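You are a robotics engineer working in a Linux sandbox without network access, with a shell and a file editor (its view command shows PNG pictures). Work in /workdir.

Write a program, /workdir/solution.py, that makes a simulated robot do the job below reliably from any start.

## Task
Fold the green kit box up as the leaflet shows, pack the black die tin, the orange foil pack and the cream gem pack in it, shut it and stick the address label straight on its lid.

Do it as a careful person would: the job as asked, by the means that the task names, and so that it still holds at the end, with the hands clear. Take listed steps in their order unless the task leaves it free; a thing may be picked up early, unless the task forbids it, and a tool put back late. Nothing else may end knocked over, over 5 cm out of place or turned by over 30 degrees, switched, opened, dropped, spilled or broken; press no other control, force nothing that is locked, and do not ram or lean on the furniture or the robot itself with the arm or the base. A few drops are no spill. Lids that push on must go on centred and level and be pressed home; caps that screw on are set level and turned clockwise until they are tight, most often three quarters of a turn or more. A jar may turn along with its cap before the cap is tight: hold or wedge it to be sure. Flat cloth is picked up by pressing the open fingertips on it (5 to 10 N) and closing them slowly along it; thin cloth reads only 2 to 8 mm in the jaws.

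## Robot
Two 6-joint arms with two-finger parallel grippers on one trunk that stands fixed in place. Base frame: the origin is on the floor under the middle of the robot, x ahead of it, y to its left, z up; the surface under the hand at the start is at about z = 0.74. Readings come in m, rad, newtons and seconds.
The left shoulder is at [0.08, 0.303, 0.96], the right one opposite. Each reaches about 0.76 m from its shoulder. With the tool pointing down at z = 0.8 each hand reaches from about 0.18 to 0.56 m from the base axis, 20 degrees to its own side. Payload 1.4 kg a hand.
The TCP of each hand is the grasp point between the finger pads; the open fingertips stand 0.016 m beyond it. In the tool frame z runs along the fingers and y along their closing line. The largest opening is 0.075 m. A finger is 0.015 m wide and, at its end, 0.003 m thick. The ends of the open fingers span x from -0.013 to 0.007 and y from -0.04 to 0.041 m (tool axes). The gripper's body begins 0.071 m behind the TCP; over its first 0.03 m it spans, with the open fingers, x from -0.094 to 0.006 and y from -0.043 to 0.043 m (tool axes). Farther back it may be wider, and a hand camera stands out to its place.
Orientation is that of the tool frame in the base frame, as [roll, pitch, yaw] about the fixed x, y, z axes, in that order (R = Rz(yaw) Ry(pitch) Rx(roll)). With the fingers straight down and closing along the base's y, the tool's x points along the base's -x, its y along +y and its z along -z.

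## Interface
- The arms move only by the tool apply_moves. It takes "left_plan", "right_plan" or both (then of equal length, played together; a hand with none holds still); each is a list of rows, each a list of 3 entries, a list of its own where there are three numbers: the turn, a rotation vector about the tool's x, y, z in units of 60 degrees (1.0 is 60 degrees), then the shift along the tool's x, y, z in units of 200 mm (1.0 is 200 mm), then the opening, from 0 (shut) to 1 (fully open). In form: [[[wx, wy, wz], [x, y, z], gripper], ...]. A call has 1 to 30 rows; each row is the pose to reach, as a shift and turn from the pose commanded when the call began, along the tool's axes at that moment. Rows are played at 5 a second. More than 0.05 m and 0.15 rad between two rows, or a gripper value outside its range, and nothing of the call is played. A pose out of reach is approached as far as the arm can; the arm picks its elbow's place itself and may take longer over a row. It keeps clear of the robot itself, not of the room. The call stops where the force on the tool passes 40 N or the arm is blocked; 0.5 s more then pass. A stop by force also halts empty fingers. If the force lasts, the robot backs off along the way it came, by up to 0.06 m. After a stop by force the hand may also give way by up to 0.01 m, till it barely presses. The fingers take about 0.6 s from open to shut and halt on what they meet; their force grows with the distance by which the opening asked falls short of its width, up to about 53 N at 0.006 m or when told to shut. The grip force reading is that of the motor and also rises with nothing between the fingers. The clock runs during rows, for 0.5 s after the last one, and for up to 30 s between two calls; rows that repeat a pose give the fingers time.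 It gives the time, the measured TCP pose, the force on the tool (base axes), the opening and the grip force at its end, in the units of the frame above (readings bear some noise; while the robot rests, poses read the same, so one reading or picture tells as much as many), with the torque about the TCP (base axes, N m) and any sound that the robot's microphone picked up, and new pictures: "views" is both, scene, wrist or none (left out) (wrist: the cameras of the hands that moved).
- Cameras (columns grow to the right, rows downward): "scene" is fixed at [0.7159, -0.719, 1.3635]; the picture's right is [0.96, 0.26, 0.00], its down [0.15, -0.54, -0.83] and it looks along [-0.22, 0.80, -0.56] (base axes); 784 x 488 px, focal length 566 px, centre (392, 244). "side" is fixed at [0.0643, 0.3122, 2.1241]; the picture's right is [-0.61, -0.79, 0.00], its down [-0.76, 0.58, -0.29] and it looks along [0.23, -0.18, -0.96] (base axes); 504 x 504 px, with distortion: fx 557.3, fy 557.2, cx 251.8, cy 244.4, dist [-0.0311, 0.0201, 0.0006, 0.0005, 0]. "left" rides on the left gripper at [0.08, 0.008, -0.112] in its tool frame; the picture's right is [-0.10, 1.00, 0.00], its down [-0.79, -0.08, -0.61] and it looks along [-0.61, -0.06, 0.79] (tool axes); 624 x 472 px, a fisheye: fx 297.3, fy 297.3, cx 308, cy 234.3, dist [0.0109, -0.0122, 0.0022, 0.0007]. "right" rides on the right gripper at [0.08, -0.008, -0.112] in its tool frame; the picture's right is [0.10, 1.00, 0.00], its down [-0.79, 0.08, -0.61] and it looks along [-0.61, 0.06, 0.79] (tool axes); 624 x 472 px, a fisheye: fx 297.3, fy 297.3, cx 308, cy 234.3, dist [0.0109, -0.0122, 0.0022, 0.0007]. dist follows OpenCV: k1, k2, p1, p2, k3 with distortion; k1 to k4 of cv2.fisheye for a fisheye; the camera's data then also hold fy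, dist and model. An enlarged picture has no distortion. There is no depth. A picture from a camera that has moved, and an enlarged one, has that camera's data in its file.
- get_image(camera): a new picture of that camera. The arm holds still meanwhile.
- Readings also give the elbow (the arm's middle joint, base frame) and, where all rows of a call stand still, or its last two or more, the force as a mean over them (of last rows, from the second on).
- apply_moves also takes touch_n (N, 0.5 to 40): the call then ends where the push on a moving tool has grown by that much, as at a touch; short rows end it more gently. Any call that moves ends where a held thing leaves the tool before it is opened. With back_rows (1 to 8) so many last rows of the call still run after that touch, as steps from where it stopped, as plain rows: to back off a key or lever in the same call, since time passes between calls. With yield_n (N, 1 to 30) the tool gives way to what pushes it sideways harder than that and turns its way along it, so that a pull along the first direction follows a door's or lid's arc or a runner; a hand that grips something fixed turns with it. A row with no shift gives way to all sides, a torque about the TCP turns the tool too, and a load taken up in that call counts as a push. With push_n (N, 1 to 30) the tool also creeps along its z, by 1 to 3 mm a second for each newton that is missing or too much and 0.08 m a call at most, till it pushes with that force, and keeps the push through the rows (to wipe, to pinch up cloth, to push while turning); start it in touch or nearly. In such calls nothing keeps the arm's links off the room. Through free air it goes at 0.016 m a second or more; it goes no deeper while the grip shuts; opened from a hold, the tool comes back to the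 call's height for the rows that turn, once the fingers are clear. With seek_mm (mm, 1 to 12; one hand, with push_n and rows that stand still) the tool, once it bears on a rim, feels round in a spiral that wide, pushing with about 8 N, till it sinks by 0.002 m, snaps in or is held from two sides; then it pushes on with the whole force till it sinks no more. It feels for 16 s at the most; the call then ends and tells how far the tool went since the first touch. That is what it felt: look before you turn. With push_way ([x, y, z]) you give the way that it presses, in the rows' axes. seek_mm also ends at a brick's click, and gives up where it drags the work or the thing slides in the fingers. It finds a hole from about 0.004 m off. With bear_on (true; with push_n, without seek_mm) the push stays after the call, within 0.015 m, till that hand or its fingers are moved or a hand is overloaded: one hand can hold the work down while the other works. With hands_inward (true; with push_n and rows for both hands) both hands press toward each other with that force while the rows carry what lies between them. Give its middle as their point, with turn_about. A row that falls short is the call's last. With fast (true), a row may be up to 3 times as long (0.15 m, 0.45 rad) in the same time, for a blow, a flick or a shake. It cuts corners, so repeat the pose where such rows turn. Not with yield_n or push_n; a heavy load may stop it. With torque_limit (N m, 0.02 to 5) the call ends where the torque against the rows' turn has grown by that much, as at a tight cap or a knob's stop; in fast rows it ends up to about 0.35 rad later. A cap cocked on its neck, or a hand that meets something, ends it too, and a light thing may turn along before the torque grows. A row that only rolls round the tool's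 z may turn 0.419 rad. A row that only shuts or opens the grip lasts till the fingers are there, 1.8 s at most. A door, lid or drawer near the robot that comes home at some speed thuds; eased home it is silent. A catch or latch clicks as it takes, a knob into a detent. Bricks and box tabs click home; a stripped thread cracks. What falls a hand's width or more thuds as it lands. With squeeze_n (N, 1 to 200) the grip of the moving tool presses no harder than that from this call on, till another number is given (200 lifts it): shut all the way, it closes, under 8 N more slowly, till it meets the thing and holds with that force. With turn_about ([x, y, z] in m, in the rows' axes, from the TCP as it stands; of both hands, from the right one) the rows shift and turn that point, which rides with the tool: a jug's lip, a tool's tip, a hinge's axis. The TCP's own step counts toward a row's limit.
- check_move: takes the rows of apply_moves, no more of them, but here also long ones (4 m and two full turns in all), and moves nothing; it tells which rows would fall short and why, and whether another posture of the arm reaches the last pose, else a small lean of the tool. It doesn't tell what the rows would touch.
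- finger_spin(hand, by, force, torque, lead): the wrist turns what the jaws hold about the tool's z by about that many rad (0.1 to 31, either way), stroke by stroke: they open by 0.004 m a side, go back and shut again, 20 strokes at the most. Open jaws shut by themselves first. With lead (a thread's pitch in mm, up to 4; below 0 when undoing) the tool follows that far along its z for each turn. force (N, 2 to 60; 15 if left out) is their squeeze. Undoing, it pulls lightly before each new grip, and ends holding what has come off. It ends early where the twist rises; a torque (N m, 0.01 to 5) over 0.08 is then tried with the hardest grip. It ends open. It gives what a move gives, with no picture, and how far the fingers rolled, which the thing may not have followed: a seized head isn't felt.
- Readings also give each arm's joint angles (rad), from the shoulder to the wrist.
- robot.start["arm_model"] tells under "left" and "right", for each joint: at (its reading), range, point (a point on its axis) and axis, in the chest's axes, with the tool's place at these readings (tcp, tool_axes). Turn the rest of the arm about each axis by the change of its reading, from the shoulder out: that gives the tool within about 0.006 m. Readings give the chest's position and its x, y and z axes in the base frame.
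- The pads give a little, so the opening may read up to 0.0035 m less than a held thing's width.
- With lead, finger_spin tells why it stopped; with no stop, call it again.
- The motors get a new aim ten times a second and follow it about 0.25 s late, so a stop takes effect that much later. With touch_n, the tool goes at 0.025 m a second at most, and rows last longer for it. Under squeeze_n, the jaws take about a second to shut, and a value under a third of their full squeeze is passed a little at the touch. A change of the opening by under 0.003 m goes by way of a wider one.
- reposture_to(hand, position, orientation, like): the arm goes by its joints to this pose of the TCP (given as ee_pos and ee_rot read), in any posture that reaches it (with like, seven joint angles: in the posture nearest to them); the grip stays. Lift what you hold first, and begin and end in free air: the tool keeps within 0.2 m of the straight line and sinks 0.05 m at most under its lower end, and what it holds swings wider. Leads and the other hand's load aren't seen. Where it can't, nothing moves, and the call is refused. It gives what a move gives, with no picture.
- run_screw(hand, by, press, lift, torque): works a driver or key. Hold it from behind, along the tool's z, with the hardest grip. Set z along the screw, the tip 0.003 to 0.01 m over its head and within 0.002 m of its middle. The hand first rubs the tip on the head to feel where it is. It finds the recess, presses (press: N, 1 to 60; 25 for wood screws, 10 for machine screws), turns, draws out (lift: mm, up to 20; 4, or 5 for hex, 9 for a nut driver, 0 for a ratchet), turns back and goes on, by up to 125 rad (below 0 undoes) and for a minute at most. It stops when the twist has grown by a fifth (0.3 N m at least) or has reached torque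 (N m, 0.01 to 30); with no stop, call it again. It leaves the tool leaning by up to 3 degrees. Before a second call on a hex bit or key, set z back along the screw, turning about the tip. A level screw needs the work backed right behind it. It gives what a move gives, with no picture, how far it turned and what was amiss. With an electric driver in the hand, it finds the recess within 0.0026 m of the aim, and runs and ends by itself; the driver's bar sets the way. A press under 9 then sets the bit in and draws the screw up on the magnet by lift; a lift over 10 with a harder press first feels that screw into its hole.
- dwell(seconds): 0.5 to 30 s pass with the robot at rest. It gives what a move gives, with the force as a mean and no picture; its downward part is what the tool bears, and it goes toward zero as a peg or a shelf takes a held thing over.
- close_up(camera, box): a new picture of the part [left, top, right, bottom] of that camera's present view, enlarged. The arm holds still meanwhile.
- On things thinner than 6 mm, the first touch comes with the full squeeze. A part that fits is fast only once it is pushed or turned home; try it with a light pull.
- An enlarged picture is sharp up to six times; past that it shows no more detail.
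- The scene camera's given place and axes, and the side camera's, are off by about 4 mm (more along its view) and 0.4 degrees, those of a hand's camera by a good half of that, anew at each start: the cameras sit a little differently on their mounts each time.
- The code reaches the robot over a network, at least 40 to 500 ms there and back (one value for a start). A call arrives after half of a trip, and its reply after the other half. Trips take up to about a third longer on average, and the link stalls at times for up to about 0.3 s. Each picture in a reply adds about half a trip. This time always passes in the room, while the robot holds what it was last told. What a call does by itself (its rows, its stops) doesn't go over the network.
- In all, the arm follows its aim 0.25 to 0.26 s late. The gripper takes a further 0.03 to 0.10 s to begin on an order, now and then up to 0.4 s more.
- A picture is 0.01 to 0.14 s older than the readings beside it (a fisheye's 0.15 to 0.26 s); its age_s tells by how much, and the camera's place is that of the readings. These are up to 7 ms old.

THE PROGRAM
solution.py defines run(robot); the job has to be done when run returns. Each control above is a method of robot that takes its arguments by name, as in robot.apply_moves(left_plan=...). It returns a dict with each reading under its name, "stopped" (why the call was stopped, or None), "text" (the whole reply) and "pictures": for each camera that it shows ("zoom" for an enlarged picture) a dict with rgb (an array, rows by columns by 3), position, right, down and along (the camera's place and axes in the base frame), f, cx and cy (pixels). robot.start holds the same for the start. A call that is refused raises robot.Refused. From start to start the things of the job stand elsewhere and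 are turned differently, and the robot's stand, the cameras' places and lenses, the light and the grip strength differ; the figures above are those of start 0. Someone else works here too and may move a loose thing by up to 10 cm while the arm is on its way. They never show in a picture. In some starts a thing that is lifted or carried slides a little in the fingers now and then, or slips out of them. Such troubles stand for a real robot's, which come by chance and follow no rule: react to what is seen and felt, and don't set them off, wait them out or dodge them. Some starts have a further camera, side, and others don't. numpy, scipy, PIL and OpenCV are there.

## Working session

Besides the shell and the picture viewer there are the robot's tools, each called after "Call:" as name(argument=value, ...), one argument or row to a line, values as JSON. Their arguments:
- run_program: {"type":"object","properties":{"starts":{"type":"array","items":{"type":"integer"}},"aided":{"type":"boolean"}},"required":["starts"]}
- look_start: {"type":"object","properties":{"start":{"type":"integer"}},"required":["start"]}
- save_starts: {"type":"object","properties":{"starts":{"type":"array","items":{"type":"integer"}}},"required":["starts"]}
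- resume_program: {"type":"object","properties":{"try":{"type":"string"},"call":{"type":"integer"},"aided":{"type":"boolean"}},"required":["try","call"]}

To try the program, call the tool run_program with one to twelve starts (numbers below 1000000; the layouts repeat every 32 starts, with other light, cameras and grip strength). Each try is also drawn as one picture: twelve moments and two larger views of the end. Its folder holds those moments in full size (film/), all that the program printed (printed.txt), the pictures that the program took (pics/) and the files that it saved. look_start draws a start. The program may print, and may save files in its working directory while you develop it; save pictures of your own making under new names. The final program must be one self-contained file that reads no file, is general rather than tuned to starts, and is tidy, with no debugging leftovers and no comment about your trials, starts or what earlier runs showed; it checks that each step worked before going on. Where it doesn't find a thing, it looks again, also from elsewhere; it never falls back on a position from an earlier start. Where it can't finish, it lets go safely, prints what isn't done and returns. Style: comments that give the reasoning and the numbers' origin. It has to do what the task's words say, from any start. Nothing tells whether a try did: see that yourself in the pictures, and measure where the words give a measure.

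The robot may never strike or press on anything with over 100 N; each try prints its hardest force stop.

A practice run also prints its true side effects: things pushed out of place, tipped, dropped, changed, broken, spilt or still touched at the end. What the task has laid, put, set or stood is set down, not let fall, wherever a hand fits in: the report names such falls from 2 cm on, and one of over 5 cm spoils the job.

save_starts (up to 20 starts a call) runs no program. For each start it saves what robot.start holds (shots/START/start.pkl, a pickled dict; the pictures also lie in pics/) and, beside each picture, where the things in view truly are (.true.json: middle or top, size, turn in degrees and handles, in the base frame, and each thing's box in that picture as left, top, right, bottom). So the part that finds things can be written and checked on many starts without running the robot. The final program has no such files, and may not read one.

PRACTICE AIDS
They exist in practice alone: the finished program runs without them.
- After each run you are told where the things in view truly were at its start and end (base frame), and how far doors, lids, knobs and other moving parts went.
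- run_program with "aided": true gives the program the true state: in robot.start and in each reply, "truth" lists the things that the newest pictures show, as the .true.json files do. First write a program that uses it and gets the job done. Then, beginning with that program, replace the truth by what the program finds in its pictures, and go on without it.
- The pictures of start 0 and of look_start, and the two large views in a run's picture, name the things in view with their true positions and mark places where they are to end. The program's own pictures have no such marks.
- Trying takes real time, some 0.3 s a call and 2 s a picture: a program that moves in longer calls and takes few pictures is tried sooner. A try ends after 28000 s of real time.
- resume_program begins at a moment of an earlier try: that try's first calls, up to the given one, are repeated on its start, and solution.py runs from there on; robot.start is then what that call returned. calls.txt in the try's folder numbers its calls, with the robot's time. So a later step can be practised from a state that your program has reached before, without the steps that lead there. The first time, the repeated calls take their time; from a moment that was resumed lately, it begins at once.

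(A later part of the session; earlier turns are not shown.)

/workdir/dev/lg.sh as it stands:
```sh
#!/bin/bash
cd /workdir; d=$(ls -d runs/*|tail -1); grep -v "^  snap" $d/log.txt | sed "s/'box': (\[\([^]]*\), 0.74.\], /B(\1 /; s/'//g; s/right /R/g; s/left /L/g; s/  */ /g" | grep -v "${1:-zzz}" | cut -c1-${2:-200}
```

```bash
cd /workdir && cat src/4_job.py
```

```text
# ---------------------------------------------------------------------------- the job

# A crease keeps about 0.6 of what it is bent beyond 10 degrees, so a panel that is to stand
# upright is folded over to 150 or so. It resists with about 1.8 N mm for each mm of its length.
CREASE = 1.8
NEAR = -Y  # toward the robot, in the box's frame
WORK = flat_pose(400, 0, -90)  # about where the box is worked
HEART = np.array([0, 60, 0])  # the middle of the smallest circle round the blank
CELL = 4  # of the map of the table
TRUNK = 110  # the front of the robot's trunk
FEEDER = np.array([120, 118, 75])
LYING = np.array([0, 0, 1, 1, 1, 0])  # the ways in which a thing on the table can move


def aim(frame, place, lean=(0, 0), camera=NEAR, width=0, point=TIP, force=(0, 0, 0)):
    """The goal that puts a point of the tool at a place in a frame.

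    The fingers point down, but the wrist leans toward the frame's x and y by the two angles
    of lean. The hand's camera is on the given side, and the jaws close across that way.
    """
    camera, lean = unit(camera), np.r_[lean, 0]
    across = np.cross(Z, camera)
    turn = (frame[:3, :3] @ rotation(-camera * (lean @ across)) @ rotation(across * (lean @ camera))
            @ np.array([camera, -across, -Z]).T)
    return Goal(pose(turn, carry(frame, place) - turn @ point), width, frame[:3, :3] @ force, point)


def fingertip(camera, way, width, x=0):
    """The end of that finger which lies on the given side."""
    return x, -np.sign(np.cross(Z, camera) @ way) * (width / 2 + 1), TIP[2]


def resistance(angle, span, lever):
    """The force that bends a crease of this length, at a lever; it is elastic up to 10 degrees."""
    return CREASE * span / lever * np.clip(angle / 10, 0, 1)


class Station:
    """The arms and the box, with the moves and looks that all steps use."""

    def __init__(self, robot):
        self.rig, self.box = Rig(robot), kit_box()
        self.left, self.right = self.rig.arms
        self.angles = self.box.angles
        self.label = slab(60, 90, 0.2, is_label)

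    def go(self, paths, **options):
        self.rig.go(paths, **options)

    def arm(self, side):
        return self.right if side > 0 else self.left

    def at(self, *arguments, **named):
        return aim(self.box.place, *arguments, **named)

    def panel(self, name, angles):
        """Where a panel lies in the box's frame at the given crease angles."""
        return self.box.folded(angles)[name]

    @staticmethod
    def over(goal, height=110):
        """The goal lifted clear of the walls and the feeder, which stand 75 mm high."""
        return goal.but(force=(0, 0, 0)).shifted(Z * max(0, height - carry(goal.tool, TIP)[2]))

    def travel(self, arm, goal, height=110):
        return [self.over(arm.goal, height), self.over(goal, height), goal]

    def aside(self, arm, x=205, y=-35, z=130):
        """Out of the other hand's way, with the box in view."""
        return self.at((arm.side * x, y, z), (arm.side * 10, 0))

    def park(self, *arms, **place):
        paths = {}
        for arm in arms:  # the hand turns only once it is out beside the lid
            high, end = self.over(arm.goal), self.aside(arm, **place)
            paths[arm] = [high, high.shifted(0.8 * (carry(end.tool, TIP) - carry(high.tool, TIP))), end]
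        self.go(paths, rest=1)
        for arm in arms:
            self.rig.sync(arm)

    def pinch(self, arm, goal, gap=30, height=110, back=35):
        """Slide the open jaws over a panel and shut them on it."""
        wide = goal.but(width=gap)
        self.go({arm: self.travel(arm, wide.backed(back), height) + [wide]})
        self.go({arm: [goal.but(width=0)]}, squeeze_n=200)
        if not 1 < arm.width < 5:  # 3 mm card reads a little over 2
            raise Blocked(f'the {arm.name} jaws did not shut on card')

    def press(self, arm, goal, force, give=0, **options):
        """Press down at a goal. Each mm of error in height would add 3 N, so feel for it first."""
        self.go({arm: [goal.shifted(Z * 3), goal.but(force=-Z * min(force, 12))]}, step=4, **options)
        felt = carry(arm.tool, goal.point)[2] - carry(goal.tool, goal.point)[2]
        goal = goal.shifted(Z * (np.clip(felt, -6, 6) - give))
        self.go({arm: [goal.but(force=-Z * (force + 12) / 2), goal.but(force=-Z * force)]}, **options)

    def release(self, arm, gap=22, back=45):
        wide = arm.goal.but(width=gap, force=(0, 0, 0))
        self.go({arm: [wide, wide, wide.backed(back)]}, squeeze_n=200)

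    def views(self):
        return [self.rig.view(camera) for camera in ('left', 'right', 'scene')]

    def look(self, moved=None):
        """Fit the box to new pictures; moved gives creases that have turned, and about how far."""
        self.track(self.views(), moved or {})

    def rest(self, moved=None):
        self.park(*self.rig.arms)
        self.look(moved)

    def track(self, views, moved):
        self.angles.update(moved)
        # Panels that lie low keep their angles; standing ones get nudged and creep.
        low = {name: frame[2, 2] > cos(25) and abs(frame[2, 3]) < 60
               for name, frame in self.box.folded(self.angles).items()}
        doubts = {name: 10 if name in moved else 0.3 if low[name] else 3 for name in self.angles}
        # First the place, from the panels that have not moved; then crease by crease outward.
        box, loose = self.box, LYING * (0, 0, 3, 8, 8, 0)
        unknown = [name for name in box.names if name in moved and 'top' not in name]
        box.fit(views, loose, reaches=(14, 8, 5), only=~box.riding(unknown))
        while unknown:
            name = unknown.pop(0)
            choices = [{name: angle} for angle in range(-48 if 'ear' in name else -8, 126, 4)]
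            if 'inner' in name:  # a wall's top is too narrow to be found, so it bends along
                choices = [{name: angle, name.replace('inner wall', 'wall top'): max(0, angle - 20) * 9 / 7}
                           for angle in np.r_[0:20:4, 20:96:2]]
            expected = {crease: self.angles[crease] for crease in choices[0]}
            box.scan(views, [expected] + choices, box.riding([name]) & ~box.riding(unknown))
        return box.fit(views, loose, doubts, (8, 5, 3, 2))

    def until(self, done, step, what, tries=3):
        """Repeat a step till the pictures show that it took."""
        for _ in range(tries):
            if done():
                return
            try:
                step()
            except Blocked:
                self.back_off()
                self.look(dict(self.angles))
        if not done():
            raise Unfinished(what)

    def back_off(self):
        """Let go of any card and draw both hands back the way they point."""
        for arm in self.rig.arms:
            if carry(arm.tool, TIP)[2] < 110:
                self.release(arm, max(arm.width, 22), 40)
        self.park(*self.rig.arms)


class Survey(Station):
    """Measuring the arms, mapping the table and bringing the blank to where it is worked."""

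    # Looks at the blank, in WORK and mirrored for the left arm: the fingertips' place, the lean
    # and the camera's side. They span the postures that the folding uses.
    LOOKS = [((200, -60, 200), (10, 0), (0, -1)), ((130, -40, 130), (25, -10), (0, -1)),
             ((150, -20, 130), (50, 0), (0, -1)), ((200, 60, 140), (35, -35), (0, -1)),
             ((120, 0, 150), (20, -25), (0, -1)), ((150, 40, 190), (25, -20), (1, -1)),
             ((130, 30, 150), (50, -25), (1, 0)), ((130, -40, 150), (35, -10), (1, 0)),
             ((140, 0, 170), (8, 0), (1, 0)), ((180, -80, 170), (0, 10), (0, -1)),
             ((240, -20, 190), (10, -10), (-1, -2))]

    def survey(self):
        for _ in range(3):
            views, scenes = [], []
            for k, ((x, y, z), (out, away), (side, ahead)) in enumerate(self.LOOKS):
                self.go({arm: [aim(WORK, (arm.side * x, y, z), (arm.side * out, away),
                                   (arm.side * side, ahead, 0))] for arm in self.rig.arms}, rest=3)
                for arm in self.rig.arms:
                    self.rig.sync(arm)
                views += [self.rig.view(arm.name) for arm in self.rig.arms]
                if k % 5 == 0:
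                    scenes.append(self.rig.view('scene'))
            if self.calibrate(views, scenes):
                self.chart(views)
                return
        raise Unfinished('the blank was not seen well enough to measure the arms')

    def calibrate(self, views, scenes):
        """Find the blank, and the arms' errors that make all pictures of it agree."""
        box = self.box
        box.place = flat_pose(420, 0, 0)
        box.search(scenes + views[:6], 240, range(0, 360, 6), 6)
        for rough in (True, False):
            blank, sights = box.place, []
            for view in views:
                view.camera, view.doubt = view.placed(view.arm.errors), np.repeat([3, 15], 3)
                if rough:  # an unmeasured hand may be 6 degrees off, too far for a fit of edges
                    box.search([view], 72, range(-9, 10, 3), 4)
                    view.camera, box.place = blank @ inverse(box.place) @ view.camera, blank
                share, count, covariance = box.fit([view], np.zeros(6), reaches=(20, 12, 8, 5, 3, 2, 2))
                if share > 0.6 and count > 80:
                    # The joints' friction leaves about 0.1 degree and 0.4 mm unexplained.
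                    spread = covariance[6:, 6:] + np.diag(np.repeat([0.1, 0.4], 3) ** 2)
                    sights.append((view, np.linalg.inv(np.linalg.cholesky(spread))))
                box.place = blank
            if any(sum(view.arm is arm for view, _ in sights) < 7 for arm in self.rig.arms):
                return False
            misfit = self.adjust(sights, blank)
        for view in views:
            view.camera = view.placed(view.arm.errors)
        for view in scenes:
            view.doubt = np.repeat([0.5, 6], 3)
        self.rig.scene_error = max((box.fit([view], np.zeros(6))[1], k, inverse(view.given) @ view.camera)
                                   for k, view in enumerate(scenes))[2]
        for arm in self.rig.arms:
            arm.goal = Goal(arm.truth(arm.command), arm.goal.width)
        return misfit < 2.5  # more means that the blank did not lie still

    def adjust(self, sights, blank):
        """Least squares for both arms' errors and the blank's place; gives the misfit left."""
        sizes = np.r_[ERROR_SIZES, ERROR_SIZES, 10, 30, 30]

        def unpack(x):
            x = x * sizes
            errors = dict(zip(self.rig.arms, x[:-3].reshape(2, -1)))
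            return errors, twist(np.r_[0, 0, x[-3:], 0], blank[:3, 3])

        def misses(x):
            errors, moved = unpack(x)
            result = []
            for view, scale in sights:
                seen, told = moved @ view.camera, view.placed(errors[view.arm])
                result.append(scale @ np.r_[rotation_vector(seen[:3, :3] @ told[:3, :3].T),
                                            seen[:3, 3] - told[:3, 3]])
            return np.array(result)

        x, weights = np.zeros(len(sizes)), np.ones(len(sights))
        for stage in range(6):
            miss = misses(x)
            if stage < 3:
                slopes = np.stack([(misses(x + step) - miss) / 0.01 for step in np.eye(len(x)) * 0.01], -1)
            if stage > 1:
                weights = 1 / (1 + (miss ** 2).mean(1) / 4)
            weighted = slopes * weights[:, None, None]
            x -= np.linalg.solve(np.einsum('vij,vik->jk', weighted, slopes) + np.eye(len(x)),
                                 np.einsum('vij,vi->j', weighted, miss) + x)
        errors, moved = unpack(x)
        for arm in self.rig.arms:
            arm.errors = errors[arm]
        self.box.place = moved @ blank
        return np.percentile(np.sqrt((misses(x) ** 2).mean(1)), 80)

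    def chart(self, views):
        """Map how far each spot of the table is from anything on it, and find the loose things."""
        ground = grid(np.arange(0, 860, CELL), np.arange(-680, 680, CELL))
        seen = bare = light = wood = 0
        for view in views:
            colours, sees = view.colours(ground), view.sees(ground)
            plain = sees & is_wood(colours)
            seen, bare = seen + sees, bare + (plain | sees & is_card(colours))
            wood, light = wood + plain, light + plain * colours[..., 1]
        # A tall thing hides other spots from each side, so a spot is free if a third see it so.
        taken = cv2.medianBlur((bare < 0.35 * seen).astype(np.uint8), 5)
        taken[:230 // CELL] = 0  # beyond the table's near edge there is only the robot's trunk
        taken[:TRUNK // CELL] = 1
        inside, outside = (cv2.distanceTransform(part, cv2.DIST_L2, 3) for part in (taken, 1 - taken))
        self.room = (outside - inside) * CELL
        # The floor is wooden too, but darker: the table's near edge is a step in brightness
        # that runs across at least 200 mm of the middle.
        light = np.where(wood > 3, light / np.maximum(wood, 1), np.nan)[:, abs(ground[0, :, 1]) < 400]
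        darker, valid = light[:-8] < 0.85 * light[8:], np.isfinite(light[:-8] + light[8:])
        rows = np.flatnonzero((darker.sum(1) > 0.6 * valid.sum(1)) & (darker.sum(1) > 200 / CELL))
        rows = rows[rows < 420 / CELL]
        self.near_edge = rows.max() * CELL + 8 if len(rows) else 0
        self.label.place = flat_pose(450, -380, -90, FEEDER[2])
        self.label.search([view for view in views if view.arm is self.right], 200, range(-88, 90, 4), 4)

    def clearance(self, points):
        cells = np.clip((points[..., :2] + (0, 680)) / CELL + 0.5, 0, np.array(self.room.shape) - 1)
        return self.room[cells[..., 0].astype(int), cells[..., 1].astype(int)]

    def crowding(self, places, yaw):
        """By how much the blank, at each of these places, lacks 10 mm of room all round."""
        rim = carry(flat_pose(0, 0, yaw), np.c_[self.box.rim[::2, 1:3], 0 * self.box.rim[::2, 0]])
        return np.maximum(0, 10 - self.clearance(places[:, None] + rim).min(1))

    def workplace(self):
        """Where the blank is best folded: in reach, with room for the hands at both its ends."""
        places = grid(np.arange(365, 421, 5), np.arange(-120, 121, 5)).reshape(-1, 3)
        # A finger stands 15 mm beyond the left end, beside the low board. At the right end the
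        # whole hand has to pass the feeder.
        left = places[:, None] + carry(flat_pose(0, 0, -90), [(-245, y, 0) for y in (-20, 0, 20)])
        right = places[:, None] + carry(flat_pose(0, 0, -90), [(245, y, 0) for y in (-20, 20, 60)])
        feeder = self.label.place @ pose(place=Y * 38)
        gaps = norm(np.maximum(0, abs(carry(inverse(feeder), right)[..., :2]) - FEEDER[:2] / 2))
        cost = (self.crowding(places, -90) + 2 * np.maximum(0, 22 - self.clearance(left).min(1))
                + 2 * np.maximum(0, 55 - gaps.min(1)) + 0.2 * np.maximum(0, 105 - gaps.min(1))
                + 2 * np.maximum(0, self.near_edge + 78 - places[:, 0])
                + 1.5 * np.maximum(0, 375 - places[:, 0])
                + ((places[:, 0] - 388) / 15) ** 2 + ((places[:, 1] + 10) / 40) ** 2)
        return places[cost.argmin()]

    def place_blank(self):
        """Turn the blank's lid away from the robot, at each stage where there is most room."""
        self.target = self.workplace()
        places = grid(np.arange(330, 531, 10), np.arange(-160, 161, 10)).reshape(-1, 3)
        for attempt in range(24):
            here, yaw = self.box.place[:3, 3], yaw_of(self.box.place)
            turn, goal = wrap(-90 - yaw), self.target
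            if abs(turn) < 3 and abs(goal - here)[:2].max() < 6:
                return
            if abs(turn) > 25:
                cost = sum(self.crowding(places, yaw + ahead)
                           for ahead in np.linspace(0, np.clip(turn, -45, 45), 5))
                goal = places[(cost + 0.1 * norm(places - here) + 0.1 * norm(places - goal)).argmin()]
                if norm(goal - here) > 35 and attempt < 14:  # first make room for the turn
                    turn = 0
            shift = (goal - here) * min(1, 50 / max(norm(goal - here), 1))
            # The tips slip on the card about as much as the card does on the table.
            self.drag(np.clip(2 * turn, -60, 60), 1.9 * shift)
            self.find_blank(yaw + np.clip(turn, -30, 30), here + shift)
        raise Unfinished('the blank could not be turned to face the robot')

    def drag(self, turn, shift):
        """Press two fingertips on the flat blank and slide them."""
        middle = pose(WORK[:3, :3], carry(self.box.place, Y * 10))
        shift = WORK[:3, :3].T @ shift
        lean = np.interp(middle[0, 3], (330, 430), (10, -12))  # keeps the cameras off the trunk

        def spot(arm, part):
            return rotation(Z * turn * (part - 0.5)) @ X * arm.side * 115 + shift * part

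        def at(arm, part, z, down=0, pull=0):
            way = unit(spot(arm, part + 0.01) - spot(arm, part))
            return aim(middle, spot(arm, part) + Z * z, (arm.side * 20, lean), force=way * pull - Z * down)

        arms = self.rig.arms
        self.go({arm: self.travel(arm, at(arm, 0, 14), 60) for arm in arms})
        self.go({arm: [at(arm, 0, 3), at(arm, 0, 2, 8)] for arm in arms}, step=6)
        self.go({arm: [at(arm, part, 2, 8, 5) for part in np.linspace(0, 1, 7)]
                 + [at(arm, 1, 3, 3), at(arm, 1, 25)] for arm in arms}, step=15)
        self.go({arm: [aim(WORK, (arm.side * 150, -20, 150), (arm.side * 10, 0))] for arm in arms}, rest=1)

    def find_blank(self, yaw, place):
        views = [self.rig.view(arm.name) for arm in self.rig.arms]
        self.box.place = flat_pose(*place[:2], yaw)
        self.box.search(views, 160, range(-44, 45, 4), 5)
        self.track(views, {})
```

```bash
cd /workdir && cat src/7_shut.py; sed -n 262,296p dev/st.py; cat solution.py; cat dev/hook.py dev/devjob.py; cat lg.sh
```

```text
class Shutting(Packing):
    """Folding the lid's flap and wings and tucking them in."""

    def lid_panel(self, name, back, lid, angle=0):
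        return self.panel(name, {'back wall': back, 'lid': lid, **({} if name == 'lid' else {name: angle})})

    def fold_flap(self, to=108):
        """The left hand holds the lid while the right one bends the flap at its top."""
        arm, holder = self.right, self.left

        def held(back, lid, force=0):
            return self.at(carry(self.lid_panel('lid', back, lid), (-68, 188.5, 1.5)), (-70, 90 - back - lid), -X,
                           force=-Z * force)

        def at(angle, clear=3, push=1):
            flap = self.lid_panel('flap', 89, 0, angle)
            return self.at(carry(flap, (15, 298.2, -clear)), (50, -np.interp(angle, (0, 60), (8, 25))), X,
                           force=flap[:3, 2] * push * resistance(angle, 164, 48))

        right, near = self.box.place[:3, 0], -self.box.place[:3, 1]
        self.pinch(holder, held(self.angles['back wall'], self.angles['lid']), 44, 140, 95)
        self.go({holder: [held(89, 0, 6)]})
        self.go({arm: [self.over(arm.goal, 130), at(0, 20).shifted(right * 120 + near * 60),
                       at(0, 20).shifted(right * 100), at(0, 20)]})
        for part in np.array_split(np.linspace(0, to, 10), 2):
            self.go({arm: [at(angle) for angle in part]})
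        self.go({arm: [at(angle, push=0) for angle in np.linspace(to - 15, 50, 4)] + [at(50, 25, 0)]})
        self.go({arm: [arm.goal.shifted(right * 130), self.aside(arm)]})
        self.release(holder, 30, 100)
        self.rest({'flap': 57})

    def fold_wing(self, side, to=154):
        """Push a wing round, low on the lid, which gives a little; the other hand holds the box."""
        arm, name = self.arm(side), sided(side, 'wing')
        self.hold_front(self.arm(-side), 12, 38, 47, 50)
        back, lid = self.angles['back wall'], self.angles['lid']

        def at(angle, radius=48, clear=3, push=1, give=1):
            stages = (0, 15, 60, 90, 120, 170)
            wing = self.lid_panel(name, back + give * (np.interp(angle, stages, (back, 90, 90, 88, 84, 84)) - back),
                                  lid + give * np.interp(angle, stages, (0, 4, 3, 0, -2, -4)), angle)
            return self.at(carry(wing, (side * (86.8 + radius), 192.5, -clear)),
                           (side * 55, -np.interp(angle, (20, 90), (10, 45))), side * X,
                           force=wing[:3, 2] * push * resistance(angle, 107, 48))

        self.go({arm: [self.over(arm.goal, 130), self.at((side * 185, -10, 135), (side * 40, 0), side * X),
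                       at(0, 95, 18), at(0, 50, 18)]})
        for part in np.array_split(np.linspace(0, to, 14), 4):
            self.go({arm: [at(angle) for angle in part]})
        self.rig.wait(3)
        self.go({arm: [at(angle, push=0, give=0.3) for angle in np.linspace(to - 20, 75, 5)]
                 + [at(75, clear=50, push=0, give=0)]})
        self.release(self.arm(-side))
        self.rest({name: 92})

    def tuck_lid(self, to=110):
        """Lower the lid, and push its flap in behind the front wall on the way.

        The box slides at 3 N, so the left hand's outer fingertip presses on the side wall. Its
        inner one keeps the lid from springing up, and at last rolls it down.
        """
        arm, holder, back, gap = self.right, self.left, 84.4, 66

        def top(lid, force=20, z=0):
            slope = 180 - back - lid
            rise = 47.7 * sin(slope) / cos(slope) + 1.5 / cos(slope) - 1.9  # of the lid, 48 mm from its crease
            return self.at((-95, 26, 72 + z), (-np.degrees(np.arcsin(rise / gap)), -8), NEAR, gap,
                           fingertip(NEAR, -X, gap, 2), -Z * force)

        def on_flap(lid, angle, force=0, clear=3, radius=16, x=30):
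            flap = self.lid_panel('flap', back, lid, angle)
            return self.at(carry(flap, (x, 250.2 + radius, -clear)), (52, -15), X, force=flap[:3, 2] * force)

        def face(lid, angle, force=0, clear=3):
            return on_flap(lid, angle, force, clear, 46, -30)

        rest = self.angles['flap']
        self.go({arm: self.travel(arm, on_flap(-2, rest, 0, 20), 240)})
        self.go({arm: [on_flap(-2, rest)] + [on_flap(lid, rest, 2.5) for lid in (10, 20, 30, 40, 52, 59)]})
        self.go({holder: self.travel(holder, top(57, 0, 20), 150)})
        self.go({holder: [top(57, 0, 2), top(57, 10), top(57)]}, step=7)
        self.go({arm: [on_flap(57, rest, 0, 20), on_flap(57, rest, 0, 12, 46), face(57, rest, 0, 12)]})
        for part in ([(57, rest, 0), (57, 68, 1), (57, 80, 2.5), (57, 92, 3.5), (58, to, 5)],
                     [(63, to, 5), (68, to, 5), (72, to - 3, 4.5)]):
            self.go({arm: [face(*state) for state in part], holder: [top(state[0]) for state in part]})
        self.go({arm: [face(70, 100, 0, 20), face(66, 100, 0, 30).shifted(Z * 20), self.aside(arm, 200, -80, 140)]})
        for part in ((80, 88), (94, 98)):
            self.go({holder: [top(lid) for lid in part]})
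        self.rig.wait(5)
        self.go({holder: [top(96, 0, 5), top(96, 0, 70)]})
        self.rest({'lid': 96, 'flap': 84})

def label_truth(rig,cam='side'):
    r=rig.robot.get_image(camera=cam)
    for t in r['truth']:
        if 'label' in t['name'] and 'feeder' not in t['name']: print('  label',{k:v for k,v in t.items() if k not in('name','box')})
def label_pick(rig,lean=40):
    h=rig.R; t=[t for t in TRUE5 if t['name']=='address label'][0]; Lf=pose(rz(rad(t['yaw'])),t['centre'])
    at=lambda y,z,w: spot(Lf,(0,y,z),(0,-lean),-X,w)
    g=at(-33,-2,34)
    def see(n):
        rep(rig,h,n)
        if not rig.dry: rig.robot.get_image(camera='right'); snap(rig,'scene',app(h.pose,TIP),0.08); label_truth(rig)
    rig.go({h:travel(rig,h,g.shifted(-g.T[:3,2]*0.04),160)}); rig.go({h:[g]},step=0.01); see('in')
    rig.go({h:[at(-32,2,22),at(-30,6,10),at(-29,8,0)]}); see('shut')
    rig.go({h:[at(-17,30,0)]},step=0.006); see('half')
    rig.go({h:[at(-4,58,0),at(-4,90,0)]},step=0.006); see('off')
def label_lay(rig,lean=60,free=83):
    h=rig.R; o=rig.L; B=rig.B; phi=90-lean; Z=70.5; y=8
    at=lambda x,z,w=0: spot(B,(x,y,Z+z),(lean,0),NEAR,w)
    def see(n):
        rep(rig,h,n)
        if not rig.dry: rig.robot.get_image(camera='right'); rig.robot.get_image(camera='left'); snap(rig,'scene',app(B,[0,0.008,0.08]),0.09); label_truth(rig)
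    a=phi+7; x0,z0=-45+free*cd(a),free*sd(a)
    rig.go({h:[rise(rig,h,190),at(x0+60,120),at(x0,z0+15)],o:[spot(B,(-120,0,190),(-25,0),-X)]}); see('over')
    rig.go({h:[at(x0,z0-1)]},step=0.005); see('touch')
    rig.go({h:[at(15+(free-60)*cd(phi),(free-60)*sd(phi)+1)]},step=0.006); see('laid')
    rig.busy=('lid',)
    P=lambda x,z,f=0: spot(B,(x,y,Z+z),(-30,0),-X,0,force=(0,0,-f))
    rig.go({o:[P(-10,30),P(-10,6)]}); rig.go({o:[P(-10,0,3),P(-10,0,8)]},step=0.005); rep(rig,o,'press')
    g=h.goal; rig.go({h:[g.but(grip=12/75)]},hold=2); see('open')
    rig.go({h:[g.but(grip=12/75).shifted(B[:3,:3]@[0.03,0,0.004])]},step=0.006); see('out')
    rig.go({h:[h.goal.shifted([0,0,0.05]),aside(rig,h,z=160)]})
    rig.go({o:[P(-10,15),P(35,30),P(35,6)]}); rig.go({o:[P(35,0,3),P(35,0,8)]},step=0.005)
    rig.go({o:[P(35,15),spot(B,(-120,0,190),(-25,0),-X)]}); see('done'); look(rig)
import sys; sys.path[:0]=['/workdir','/workdir/dev']
from devjob import *
class D(Dev):
    def go(s,paths,**k):
        n=sys._getframe(1).f_code.co_name; k['_frame']=sys._getframe(1)
        super().go(paths,**k)
        if n in('fold_flap','fold_wing','tuck_lid'): s.peek({'fold_flap':'flap lid back','fold_wing':'wing lid','tuck_lid':'flap lid'}[n].replace('back','xx'))
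    def wingL(s): s.fold_wing(-1)
    def wingR(s): s.fold_wing(1)
def run(robot): drive(robot,D,['pack_goods','fold_flap','wingL','wingR','tuck_lid'],'/workdir/runs/074_start0/lock_left.pkl')
"""dev harness: logs, records views with truth, checkpoints"""
import sys,pickle,time,copy,traceback,os
sys.path[:0]=['/workdir','/workdir/dev']
import numpy as np, prog
from prog import *
np.set_printoptions(precision=1,suppress=True,linewidth=200)
class Count:
    def __init__(s,robot,n=0): s.robot=robot; s.n=n; s.start=robot.start; s.Refused=robot.Refused; s.truth={}; s.clock=0; s.pics=0
    def __getattr__(s,k):
        if k.startswith('__'): raise AttributeError(k)
        f=getattr(s.robot,k)
        def g(**a):
            s.n+=1
            try: r=f(**a)
            except s.Refused as e: print('  REFUSED',k,str(e)[:200]); raise
            s.clock=r.get('clock',s.clock)
            if k in('get_image','close_up'):
                s.pics+=1
                for t in r.get('truth',[]): s.truth[t['name']]=dict(t,n=s.n)
            extra=[l[:170] for l in r['text'].split('\n') if l and not l.startswith(('left_','right_','chest','clock','truth')) and 'joints allow' not in l and 'stops so far' not in l]
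            if extra and k!='get_image': print('  !',s.n,extra)
            return r
        return g
REC=[]
def record(job,tag,**k):
    def strip(v):
        if isinstance(v,list): return [strip(x) for x in v]
        if isinstance(v,View):
            w=copy.copy(v); w.__dict__={a:b for a,b in v.__dict__.items() if a not in('image','images','arm','lens')}; w.lens={a:b for a,b in v.lens.items() if a!='rgb'}
            w.png=cv2.imencode('.png',v.lens['rgb'])[1]; w.armname=v.arm.name if v.arm else None; return w
        return copy.deepcopy(v)
    rig=job.rig
    with open('rec.pkl','ab') as f: pickle.dump(dict(tag=tag,n=rig.robot.n,truth=copy.deepcopy(rig.robot.truth),place=job.box.place.copy(),angles=dict(job.angles),arms=copy.deepcopy(rig.arms),scene_error=rig.scene_error,**{a:strip(b) for a,b in k.items()}),f)
def records(d):
    with open(d+'/rec.pkl','rb') as f:
        while True:
            try: r=pickle.load(f)
            except EOFError: return
            def fix(v):
                if isinstance(v,list): [fix(x) for x in v]
                if isinstance(v,View):
                    v.lens['rgb']=cv2.imdecode(v.png,1); v.arm={a.name:a for a in r['arms']}.get(v.armname); v.prepare()
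            for v in r.values(): fix(v)
            yield r
def true_box(truth,fresh=0):
    A={k[14:].replace('lid wing','wing').replace('tuck flap','flap'):t['now'] for k,t in truth.items() if 'now' in t and t['n']>=fresh}
    t=truth.get('green kit box'); B=flat_pose(t['centre'][0]*1000,t['centre'][1]*1000,t['yaw']) if t and t['n']>=fresh else None
    for w,sg in(('front',-1),('back',1)):
        for k in('left','right'):
            e=truth.get(f'green kit box {k} {w} ear')
            if e and e['n']>=fresh and w+' wall' not in A and B is not None and 'axis' in e:
                a=B[:3,:3].T@e['axis']; A[w+' wall']=(atan(a[2],sg*a[1])+20)%180-20
    return B,A
def true_pose(t): return flat_pose(t['centre'][0]*1000,t['centre'][1]*1000,t['yaw'],t['foot_top_z'][0]*1000-740)
def short(n): return n.replace('right ','R').replace('left ','L').replace(' wall','').replace(' ','')
def save(job,name):
    r=job.rig.robot; job=copy.copy(job); job.__class__=Job; job.rig.robot=None
    with open(name+'.pkl','wb') as f: pickle.dump((job,r.n,r.truth),f)
    job.rig.robot=r; print('==',name,'call',r.n,'t',round(r.clock))
def drive(robot,cls,steps,ck=None):
    sys.stdout=open('log.txt','w',buffering=1)
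    if ck:
        job,n,truth=pickle.load(open(ck,'rb')); job.__class__=cls; job.rig.robot=Count(robot,n); job.rig.robot.truth=truth
    else: job=cls(Count(robot))
    try:
        for s in steps: getattr(job,s)(); save(job,s)
    except Exception as e: print('FAILED',repr(e),[f'{f.name}:{f.lineno}' for f in traceback.extract_tb(e.__traceback__)][1:]); save(job,'failed')
    return job
def checkpoint_at(run,n,base=None):
    """job state just after the look that ended at call n"""
    import glob
    out=f'/workdir/ck/{os.path.basename(run)}_{n}.pkl'
    if not os.path.exists(out):
        job,_,_=pickle.load(open(base or [p for p in glob.glob(run+'/*.pkl') if 'rec' not in p][0],'rb'))
        r=next(r for r in records(run) if r['n']==n and r['tag']=='track')
        job.rig.arms=job.rig.left,job.rig.right=job.left,job.right=r['arms']; job.box.place=r['place']; job.angles.update(r['angles'])
        Job.track(job,r['views'],r['moved']); pickle.dump((job,n,r['truth']),open(out,'wb'))
    return out
from hook import *
def f(v): return '('+','.join('%.0f'%x if abs(x)>=10 else '%.1f'%x for x in v)+')'
class Dev(Job):
    verbose=True
    def calibrate(s,views,scenes):
        record(s,'survey',views=views,scenes=scenes); t=time.time(); ok=super().calibrate(views,scenes); B,_=true_box(s.rig.robot.truth)
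        print('cal',ok,round(time.time()-t,1),'s',f(difference(B,s.box.place)[2:5]) if B is not None else ''); return ok
    def adjust(s,sights,blank):
        m=super().adjust(sights,blank); print(' adjust',len(sights),round(m,2)); return m
    def workplace(s):
        t=super().workplace(); print('target',t,'edge',s.near_edge,'label',f(s.label.place[:2,3]),round(yaw_of(s.label.place))); return t
    def drag(s,turn,shift):
        print('drag',round(turn),f(shift[:2])); s.verbose=False
        try: super().drag(turn,shift)
        finally: s.verbose=True
    def track(s,views,moved):
        record(s,'track',views=views,moved=moved); old=dict(s.angles); B0=s.box.place; r=super().track(views,moved)
        B,A=true_box(s.rig.robot.truth,s.rig.robot.n-len(views)+1)
        print(' look',s.rig.robot.n,'%.2f %d'%r[:2],f([*s.box.place[:2,3],yaw_of(s.box.place)]),'err',f(difference(B,s.box.place)[2:5]) if B is not None else '',
              ' '.join('%s %.0f/%s'%(short(k),v,'%.0f'%A[k] if k in A else '?') for k,v in s.angles.items() if k in moved or abs(v-old[k])>2.5 or abs(v-A.get(k,v))>3))
        return r
    def go(s,paths,**k):
        fr=k.pop('_frame',None) or sys._getframe(1)
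        try: super().go(paths,**k)
        except Unfinished as e: print('  STOP',fr.f_code.co_name,fr.f_lineno,repr(e)[:150]); raise
        finally:
            if s.verbose and fr.f_code.co_name not in('park','survey'):
                B=s.box.place; o=''
                for a,p in paths.items():
                    g=p[-1]; q=carry(inverse(B)@g.tool,g.point)
                    o+=' %s %s e%s r%.0f F%s w%.1f'%(a.name[0].upper(),f(q),f(carry(inverse(B)@a.tool,g.point)-q),norm(difference(g.tool,a.tool)[:3]),f(np.round(B[:3,:3].T@a.force)),a.width)
                print('  .',s.rig.robot.n,fr.f_code.co_name+o.replace('.0,',',').replace('.0)',')'))
    def peek(s,names='',cam='side'):
        n=s.rig.robot.n; s.rig.robot.get_image(camera=cam); B,A=true_box(s.rig.robot.truth,n+1)
        print('   peek',' '.join('%s %.0f'%(short(k),v) for k,v in A.items() if any(x in short(k) for x in names.split())),f([*B[:2,3],yaw_of(B)]) if B is not None else '')
        return A
    def zoom(s,p,half=110,cam='scene'):
        v=s.rig.view(cam); P=carry(s.box.place,p); x,y=v.pixels(P); r=half*v.lens['f']/norm(P-v.eye)
        s.rig.robot.close_up(camera=cam,box=[int(x-r),int(y-r*.75),int(x+r),int(y+r*.75)])
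    def tr(s,good):
        k=[k for k in s.rig.robot.truth if k.endswith(good.name)]; t=s.rig.robot.truth[k[0]] if k else None
        if not t or t['n']<s.rig.robot.n-2: return 'unseen'
        c=carry(good.model.place,(0,0,good.size[2]/2)); return 'err '+f(c-(np.array(t['centre'])*1000-Z*740))+' %.1f'%((yaw_of(good.model.place)-t['yaw']+(90 if 'gem' in good.name else 0)+90)%180-90)
    def spot_good(s,good,views,near,radius):
        record(s,'good',views=[views],good=good.name,gplace=flat_pose(*near,0),radius=radius); r=super().spot_good(good,views,near,radius); P=good.model.place; Q=inverse(s.box.place)@P
        print(' spot',s.rig.robot.n,good.name,r,f([*P[:3,3],yaw_of(P)]),'inbox'+f([*Q[:3,3],(yaw_of(Q)+90)%180-90]) if norm(Q[:2,3])<130 else '',s.tr(good)); return r
    def in_hand(s,good,held):
        h=super().in_hand(good,held); print(' in_hand',s.rig.robot.n,f(difference(s.left.tool@held,good.model.place)),f(difference(held,h)),'pitch %.0f'%atan(h[2,0],-h[0,0]),s.tr(good)); return h
#!/bin/bash
# lg.sh [from-step] : log of the newest run, short
d=${D:-$(ls -d runs/* | tail -1)}; if [ -n "$1" ]; then sed -n "/== $1/,\$p" $d/log.txt; else cat $d/log.txt; fi | grep -v "${V:- pinch \| release }" | cut -c1-${W:-200}
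```

```bash
cd /workdir && cat src/5_fold.py
```

```text
GRIP_Y = {1: -12, -1: -16}  # where each side wall is taken, clear of the other hand and the lid


class Folding(Survey):
    """From the flat blank to an open tray with both side walls locked."""

    def prise(self, arm, hinge, out, length, camera, to, pitch=0, squeeze=12, down=24):
        """Lift a flat panel's edge off the table, where no fingertip gets under it.

        One fingertip stands on the crease, the other grips the free edge, and the hand rolls.
        """
        def at(roll, gap, width, z=0, force=0, shift=0):
            lean = out * (np.degrees(3 / gap) - roll) + camera * pitch
            return self.at(hinge + out * (length - gap + shift) + Z * (3 + z), lean[:2], camera, width,
                           fingertip(camera, -out, gap, min(pitch, 6)), -Z * force)

        def pressing(width, force):  # both fingertips share the force
            goal = at(0, gap, width, 0, force, 3)
            return goal.but(point=goal.point * (1, 0, 1))

        gap = min(JAWS, length + 7)
        self.go({arm: self.travel(arm, at(0, gap, gap, 14, shift=3))})
        self.go({arm: [at(0, gap, gap, shift=3), pressing(gap, down / 2), pressing(gap, down)]}, step=7)
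        self.go({arm: [pressing(length - 8, down)]}, squeeze_n=squeeze)
        gap = arm.width
        self.go({arm: [at(roll, gap, length - 8, 0, down) for roll in np.linspace(0, to, int(to / 6) + 2)]})
        self.go({arm: [at(to, gap, JAWS, 0, 5), at(to, gap, JAWS, 10), at(to / 2, gap, JAWS, 70)]},
                squeeze_n=200)

    def hold_down(self, arm, x, y):
        """Press on the floor, whose friction on the table then keeps the blank in place."""
        def at(z, force=0):
            return self.at((x, y, z), (arm.side * 21, 0), force=-Z * force)

        self.go({arm: self.travel(arm, at(16))})
        self.go({arm: [at(4), at(3, 12), at(2, 25)]}, step=6)

    def fold_over(self, arm, hinge, out, length, span, camera, start, to, leans, wedge=0, firm=0, dwell=0):
        """Get a fingertip under a prised panel and push it along its arc, far past upright.

        Leans gives the hand's lean at 0, 60 and 120 degrees.
        """
        reach = length - 15

        def at(angle, radius, z=0, extra=0, inward=0, push=1):
            along, ahead = out * cos(angle) + Z * sin(angle), Z * cos(angle) - out * sin(angle)
            behind = np.interp(angle, (0, 40, 90), (0, 4, 8))  # where the finger's side bears
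            lean = [np.interp(angle, (0, 60, 120), part) for part in zip(*leans)]
            force = ahead * (push * resistance(angle - start * (start > 50), span, radius) + extra)
            return self.at(hinge + along * radius - ahead * behind + Z * (1.5 + z), lean, camera,
                           force=force - along * inward)

        if start > 50:  # it already stands
            first = start - 20
            self.go({arm: self.travel(arm, at(first, reach))})
        else:
            first, z = 0, 2 if wedge else 1
            self.go({arm: self.travel(arm, at(0, length + 8, 15))})
            self.go({arm: [at(0, length + 6, z), at(0, length - 8, z, inward=wedge)]}, step=6)
        self.go({arm: [at(angle, np.interp(angle, (10, 55), (length - 9, reach)),
                          inward=np.interp(angle, (25, 50), (wedge, 0)))
                       for angle in np.linspace(first, to - firm, 12)[1:]]})
        if firm:
            self.go({arm: [at(to, reach, extra=firm)]}, step=4)
        self.rig.wait(dwell)  # a crease that is held bent for some seconds keeps more
        self.go({arm: [at(angle, reach, push=0) for angle in np.linspace(to - 15, 65, 4)]
                 + [at(65, reach, 55, push=0)]})

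    def fold_till(self, name, least, fold, to):
        """Fold a panel over again and again, further each time, till it rests at that angle."""
        def step():
            nonlocal to
            fold(to)
            if self.angles[name] > least - 20:
                to += np.clip(least - self.angles[name], 0, 10)

        self.until(lambda: self.angles[name] > least, step, f'the {name} does not stand', 5)

    def prise_sides(self):
        """While all else is flat and out of the way, lift the edges that are needed later."""
        for side in (1, -1):
            arm, out = self.arm(side), side * X
            wall, ear = sided(side, 'inner wall'), sided(side, 'back ear')

            def lift_wall():
                self.prise(arm, out * 174.1, out, 67.1, NEAR, 42)
                self.rest({wall: 14})

            def lift_ear():
                self.prise(arm, out * 95 + Y * 90, out, 57.4, NEAR, 36, pitch=25)
                self.rest({ear: 12})

            self.until(lambda: self.angles[wall] > 11, lift_wall, f'the {wall} is not lifted')
            self.until(lambda: self.angles[ear] > 8, lift_ear, f'the {ear} is not lifted')

    def raise_front_wall(self):
        arm, hinge = self.left, np.array([-40, -61.5, 0])

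        def lift():
            self.prise(arm, hinge, NEAR, 69.4, -X, 36 if self.angles['front wall'] > 3 else 24, 10, 14, 21)
            self.rest({'front wall': 8})

        def fold(to):
            self.until(lambda: self.angles['front wall'] > 7, lift, 'the front wall is not lifted', 5)
            self.hold_down(self.right, 55, 30)
            # From 134 degrees on its ears meet the table and bend back, which takes 10 N more.
            self.fold_over(arm, hinge, NEAR, 69.4, 190, -X, self.angles['front wall'], to,
                           ((-15, -5), (-20, -15), (-25, -15)), wedge=4, firm=10, dwell=6)
            self.rest({'front wall': 87, 'left front ear': -20, 'right front ear': -20})

        # If it leaned out further, its ears would stand too high for the side walls to roll over.
        self.fold_till('front wall', 84, fold, 159)

    def turn_in_ears(self):
        """An ear under 84 degrees hangs over its side wall and keeps that from coming up."""
        for turn_in, name, sides, to in ((self.turn_front_ear, 'front ear', (-1, 1), 156),
                                         (self.turn_back_ear, 'back ear', (1, -1), 162)):
            for side in sides:
                self.fold_till(sided(side, name), 84, lambda angle: turn_in(side, angle), to)

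    def turn_front_ear(self, side, to):
        """The wall is soft from its folding, so the other hand holds it upright."""
        arm, holder = self.arm(side), self.arm(-side)
        upright = min(self.angles['front wall'], 89)
        slope, wall = upright - 90, self.panel('front wall', {'front wall': upright})
        start = self.angles[sided(side, 'front ear')]

        def at(angle, push=1, clear=0):
            along, ahead = side * X * cos(angle) + Z * sin(angle), Z * cos(angle) - side * X * sin(angle)
            behind = clear + np.interp(angle, (0, 60, 90, 160), (20, 14, 5, 8))
            return self.at(carry(wall, (side * 95, -103.5, 1.5) + along * 43 - ahead * behind),
                           (side * np.interp(angle, (0, 90), (10, 22)), slope),
                           force=wall[:3, :3] @ ahead * push * resistance(angle - start, 63, 43))

        self.pinch(holder, self.at(carry(wall, (-side * 62, -103.5, 1.5)), (-side * 30, slope), -side * X))
        self.go({arm: self.travel(arm, at(start, 0, 8))})
        self.go({arm: [at(angle) for angle in np.linspace(start, to, 14)]})
        self.go({arm: [at(angle, 0) for angle in np.linspace(to - 15, 70, 4)] + [at(70, 0, 110)]})
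        self.release(holder)
        self.rest({sided(side, 'front ear'): 87})

    def turn_back_ear(self, side, to):
        """Done before the back wall goes up: the standing ears are then its handles."""
        ear = sided(side, 'back ear')
        self.hold_down(self.arm(-side), -side * 42, 28)
        self.fold_over(self.arm(side), side * X * 95 + Y * 90, side * X, 57.4, 63, NEAR, self.angles[ear], to,
                       [(side * lean, 0) for lean in (42, 35, 25)], dwell=3)
        self.rest({ear: 87})

    def raise_back_wall(self):
        """Turn the wall by its ears, with the hand turning as the wall does.

        Past 45 degrees of lean a hand's camera meets the front wall, so the hands take turns.
        The left one keeps its hold, since this crease cannot be folded over.
        """
        def at(arm, angle, lag, ear=90, ahead=0, down=0):
            wall, up = self.panel('back wall', {'back wall': angle}), 28 if arm is self.right else 32
            spot = carry(wall, (arm.side * (95 + up * cos(ear)), 94, 1.5 + up * sin(ear)))
            return self.at(spot, (0, max(-45, lag - angle)),
                           force=unit(np.cross(X, spot - Y * 61.5)) * ahead - Z * down)

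        def take(arm, most, height):
            angle, ear = self.angles['back wall'], self.angles[sided(arm.side, 'back ear')]
            lag = next((lag for lag in np.arange(most, most - 24, -2)
                        if arm.reaches(at(arm, angle, lag), at(arm, angle, lag).backed(35))), most - 24)
            self.pinch(arm, at(arm, angle, lag, (ear + 90) / 2), 38, height)
            return lag

        def turn(arm, lag, start, to):
            # The pads alone would slip round, so a push along the arc does part of the turning.
            self.go({arm: [at(arm, angle, lag, 90, 2, np.interp(angle, (50, 85), (1, 7)))
                           for angle in np.linspace(start, to, 8)]})

        if self.angles['back wall'] < 30:
            self.hold_down(self.left, -30, -20)
            turn(self.right, take(self.right, self.angles['back wall'] + 6, 110), self.angles['back wall'], 45)
            self.park(self.left)
            self.look({'back wall': 42, 'left back ear': 80})
        lag = take(self.left, 43, 140)
        if self.right.goal.force.any():
            self.release(self.right, back=60)
            self.go({self.right: [self.at((140, -10, 120), (10, -35)), self.at((220, -30, 110), (10, -20))]})
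        start, to = self.angles['back wall'], 88
        for _ in range(4):
            turn(self.left, lag, start, to)
            self.angles['left back ear'] = 90
            self.look({'back wall': 88})
            if 85.5 < self.angles['back wall'] < 90.5:
                return
            start, to = to, to + np.clip(88 - self.angles['back wall'], -8, 12)

    def hold_front(self, arm, down=10, x=45, up=46, lean=44):
        """Pinch the front wall, set it upright and press the box on the table."""
        def at(angle, force=0):
            spot = carry(self.panel('front wall', {'front wall': angle}), (arm.side * x, -61.5 - up, 1.5))
            return self.at(spot, (arm.side * lean, angle - 90), arm.side * X, force=-Z * force)

        self.pinch(arm, at(self.angles['front wall']))
        self.go({arm: [at(90, down / 2), at(90, down)]})
        self.look({'front wall': 90})

    def on_inner_wall(self, side, angles, far, lean, force, outside=None, pitch=24, y=None):
        """The inner fingertip pushes the inner wall; the outer one, if at all, stands at that x."""
        wall = self.panel(sided(side, 'inner wall'), side_wall(side, *angles))
        spot = carry(wall, (side * (174.1 + far), GRIP_Y[side] if y is None else y, -1.2))
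        width = min(JAWS, (outside - side * spot[0]) / cos(lean)) if outside else 0
        return self.at(spot, (side * lean, -pitch), NEAR, width, fingertip(NEAR, -side * X, width, 6), wall[:3, 2] * force)

    def lift_wall(self, side, lean=32):
        """Stand a side wall up: the shut fingers' back carries its prised edge, then goes behind it."""
        arm, bent = self.arm(side), self.angles[sided(side, 'inner wall')]

        def edge(angles, depth, lean, inward=0, force=0, shift=0, pitch=10):
            wall = self.panel(sided(side, 'inner wall'), side_wall(side, *angles))
            spot = carry(wall, (side * 241.2, GRIP_Y[side], 0)) + shift
            contact = (0, fingertip(NEAR, -side * X, 0)[1] * (2.5 + depth / 7), TIP[2] - depth)
            return self.at(spot, (side * lean, -pitch), NEAR, 0, contact, wall[:3, 2] * force - side * X * inward)

        outer, top = (self.angles[sided(side, name)] for name in ('outer wall', 'wall top'))
        start, press = (outer, top, bent), np.interp(lean, (12, 32), (4.5, 3))
        depth = min(20, (67 * sin(outer + top + bent) + 76 * sin(outer) - 3) / cos(lean))
        self.go({arm: self.travel(arm, edge(start, depth, lean, shift=side * X * 9 + Z * 8))})
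        self.go({arm: [edge(start, depth, lean, shift=side * X * 7), edge(start, depth, lean, press)]}, step=6)
        self.go({arm: [edge((max(outer, a), 3, bent + more), max(depth, deep), lean + (32 - lean) * part, press * hard, 1.5,
                            pitch=10 + 8 * part)
                       for a, more, deep, part, hard in ((5, 3, 0, 0, 1), (13, 5, 15, 0.2, 0.9),
                                                         (24, 5, 20, 0.6, 0.6), (36, 5, 24, 1, 0.3))]
                 + [self.on_inner_wall(side, (a, 3, bent + 5), far, lean, 2)
                    for a, far, lean in ((52, 46, 32), (65, 42, 32), (78, 42, 30), (90, 42, 30))]})
        self.look(side_wall(side, 88, 4, bent + 4))

    def roll_wall(self, side):
        """Roll the inner wall over the ears, till the double wall lies between the open jaws."""
        self.go({self.arm(side): [
            self.on_inner_wall(side, (90, top, inner), far, lean, force, outside, pitch, y)
            for top, inner, far, lean, force, outside, pitch, y in (
                (8, 32, 43, 30, 2, 108, 27, -8), (10, 50, 44, 30, 3.5, 108, 30, -2),
                (12, 63, 45, 30, 3.5, 107, 33, 4), (14, 76, 48, 25, 3.5, 103, 36, 10),
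                (14, 91, 50, 18, 3.5, 101, 36, 12), (14, 106, 52, 10, 3.5, 100.5, 36, 12),
                (14, 121, 54, 3, 3.5, 100.5, 36, 12), (14, 136, 54, 0, 3.5, 100.5, 36, 12))]}, step=10)

    def squeeze_wall(self, side):
        """Shut the jaws low on the double wall and press its tabs home; tells if they clicked.

        Pitched by 36 degrees, the hand bears on the wall's top with its palm. The tabs are over
        their slots only while the jaws are 10 to 11 mm apart, so these ease slowly through that.
        """
        def at(z, width):
            return self.at((side * (99.5 - max(width, 10) / 2), -36, 72 + z), (0, -36), NEAR, width, PALM)

        arm, clicks = self.arm(side), self.rig.clicks
        self.go({arm: [at(11, 26), at(9, 16), at(9, 8), at(9, 8), at(9, 8), at(7, 15)]}, squeeze_n=200)
        for force in (25, 28, 30):
            self.press(arm, at(1, 15), force, 1)
            self.go({arm: [arm.goal.but(width=6.5)]}, rest=1)
            self.go({arm: [arm.goal.but(width=width) for width in np.r_[8.5:12:0.25, 15, 15, 15, 15]]})
            if self.rig.clicks >= clicks + 2:
                break
        self.release(arm, 26, 100)
        return self.rig.clicks > clicks

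    def lock_wall(self, side, lean=32):
        arm, outer = self.arm(side), sided(side, 'outer wall')
        for _ in range(3):
            self.lift_wall(side, lean)
            if self.angles[outer] > 70:
                break
            self.park(arm)
            self.look(side_wall(side, 5, 0, 15))
        else:
            raise Unfinished(f'the {outer} does not come up')
        self.roll_wall(side)
        if not self.squeeze_wall(side):
            raise Unfinished(f'the tabs of the {outer} do not click home')
        self.park(arm)
        self.angles.update({sided(side, name): 90 for name in ('front ear', 'back ear')},
                           **side_wall(side, 90, 85, 95))

    def lock_right(self):
        self.raise_back_wall()
        self.lock_wall(1)
        self.release(self.left, back=60)
        self.rest({'front wall': 88, 'back wall': 85})

    def lock_left(self):
        self.hold_front(self.right)
        self.lock_wall(-1)
        self.slide_box()

    def slide_box(self):
        """The tray needs less room than the blank: draw it to the middle, by its held front wall."""
        self.look()
        here = self.box.place
        there = flat_pose(self.target[0], np.clip(self.target[1], -30, 15), -90)
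        hold = self.right.goal.but(tool=self.right.tool, force=(0, 0, 0))
        self.go({self.right: [hold, hold.but(tool=there @ inverse(here) @ hold.tool)]}, step=15)
        self.box.place = self.right.tool @ inverse(hold.tool) @ here
        self.box.place = flat_pose(*self.box.place[:2, 3], yaw_of(self.box.place))
        self.release(self.right)
        self.rest()
```

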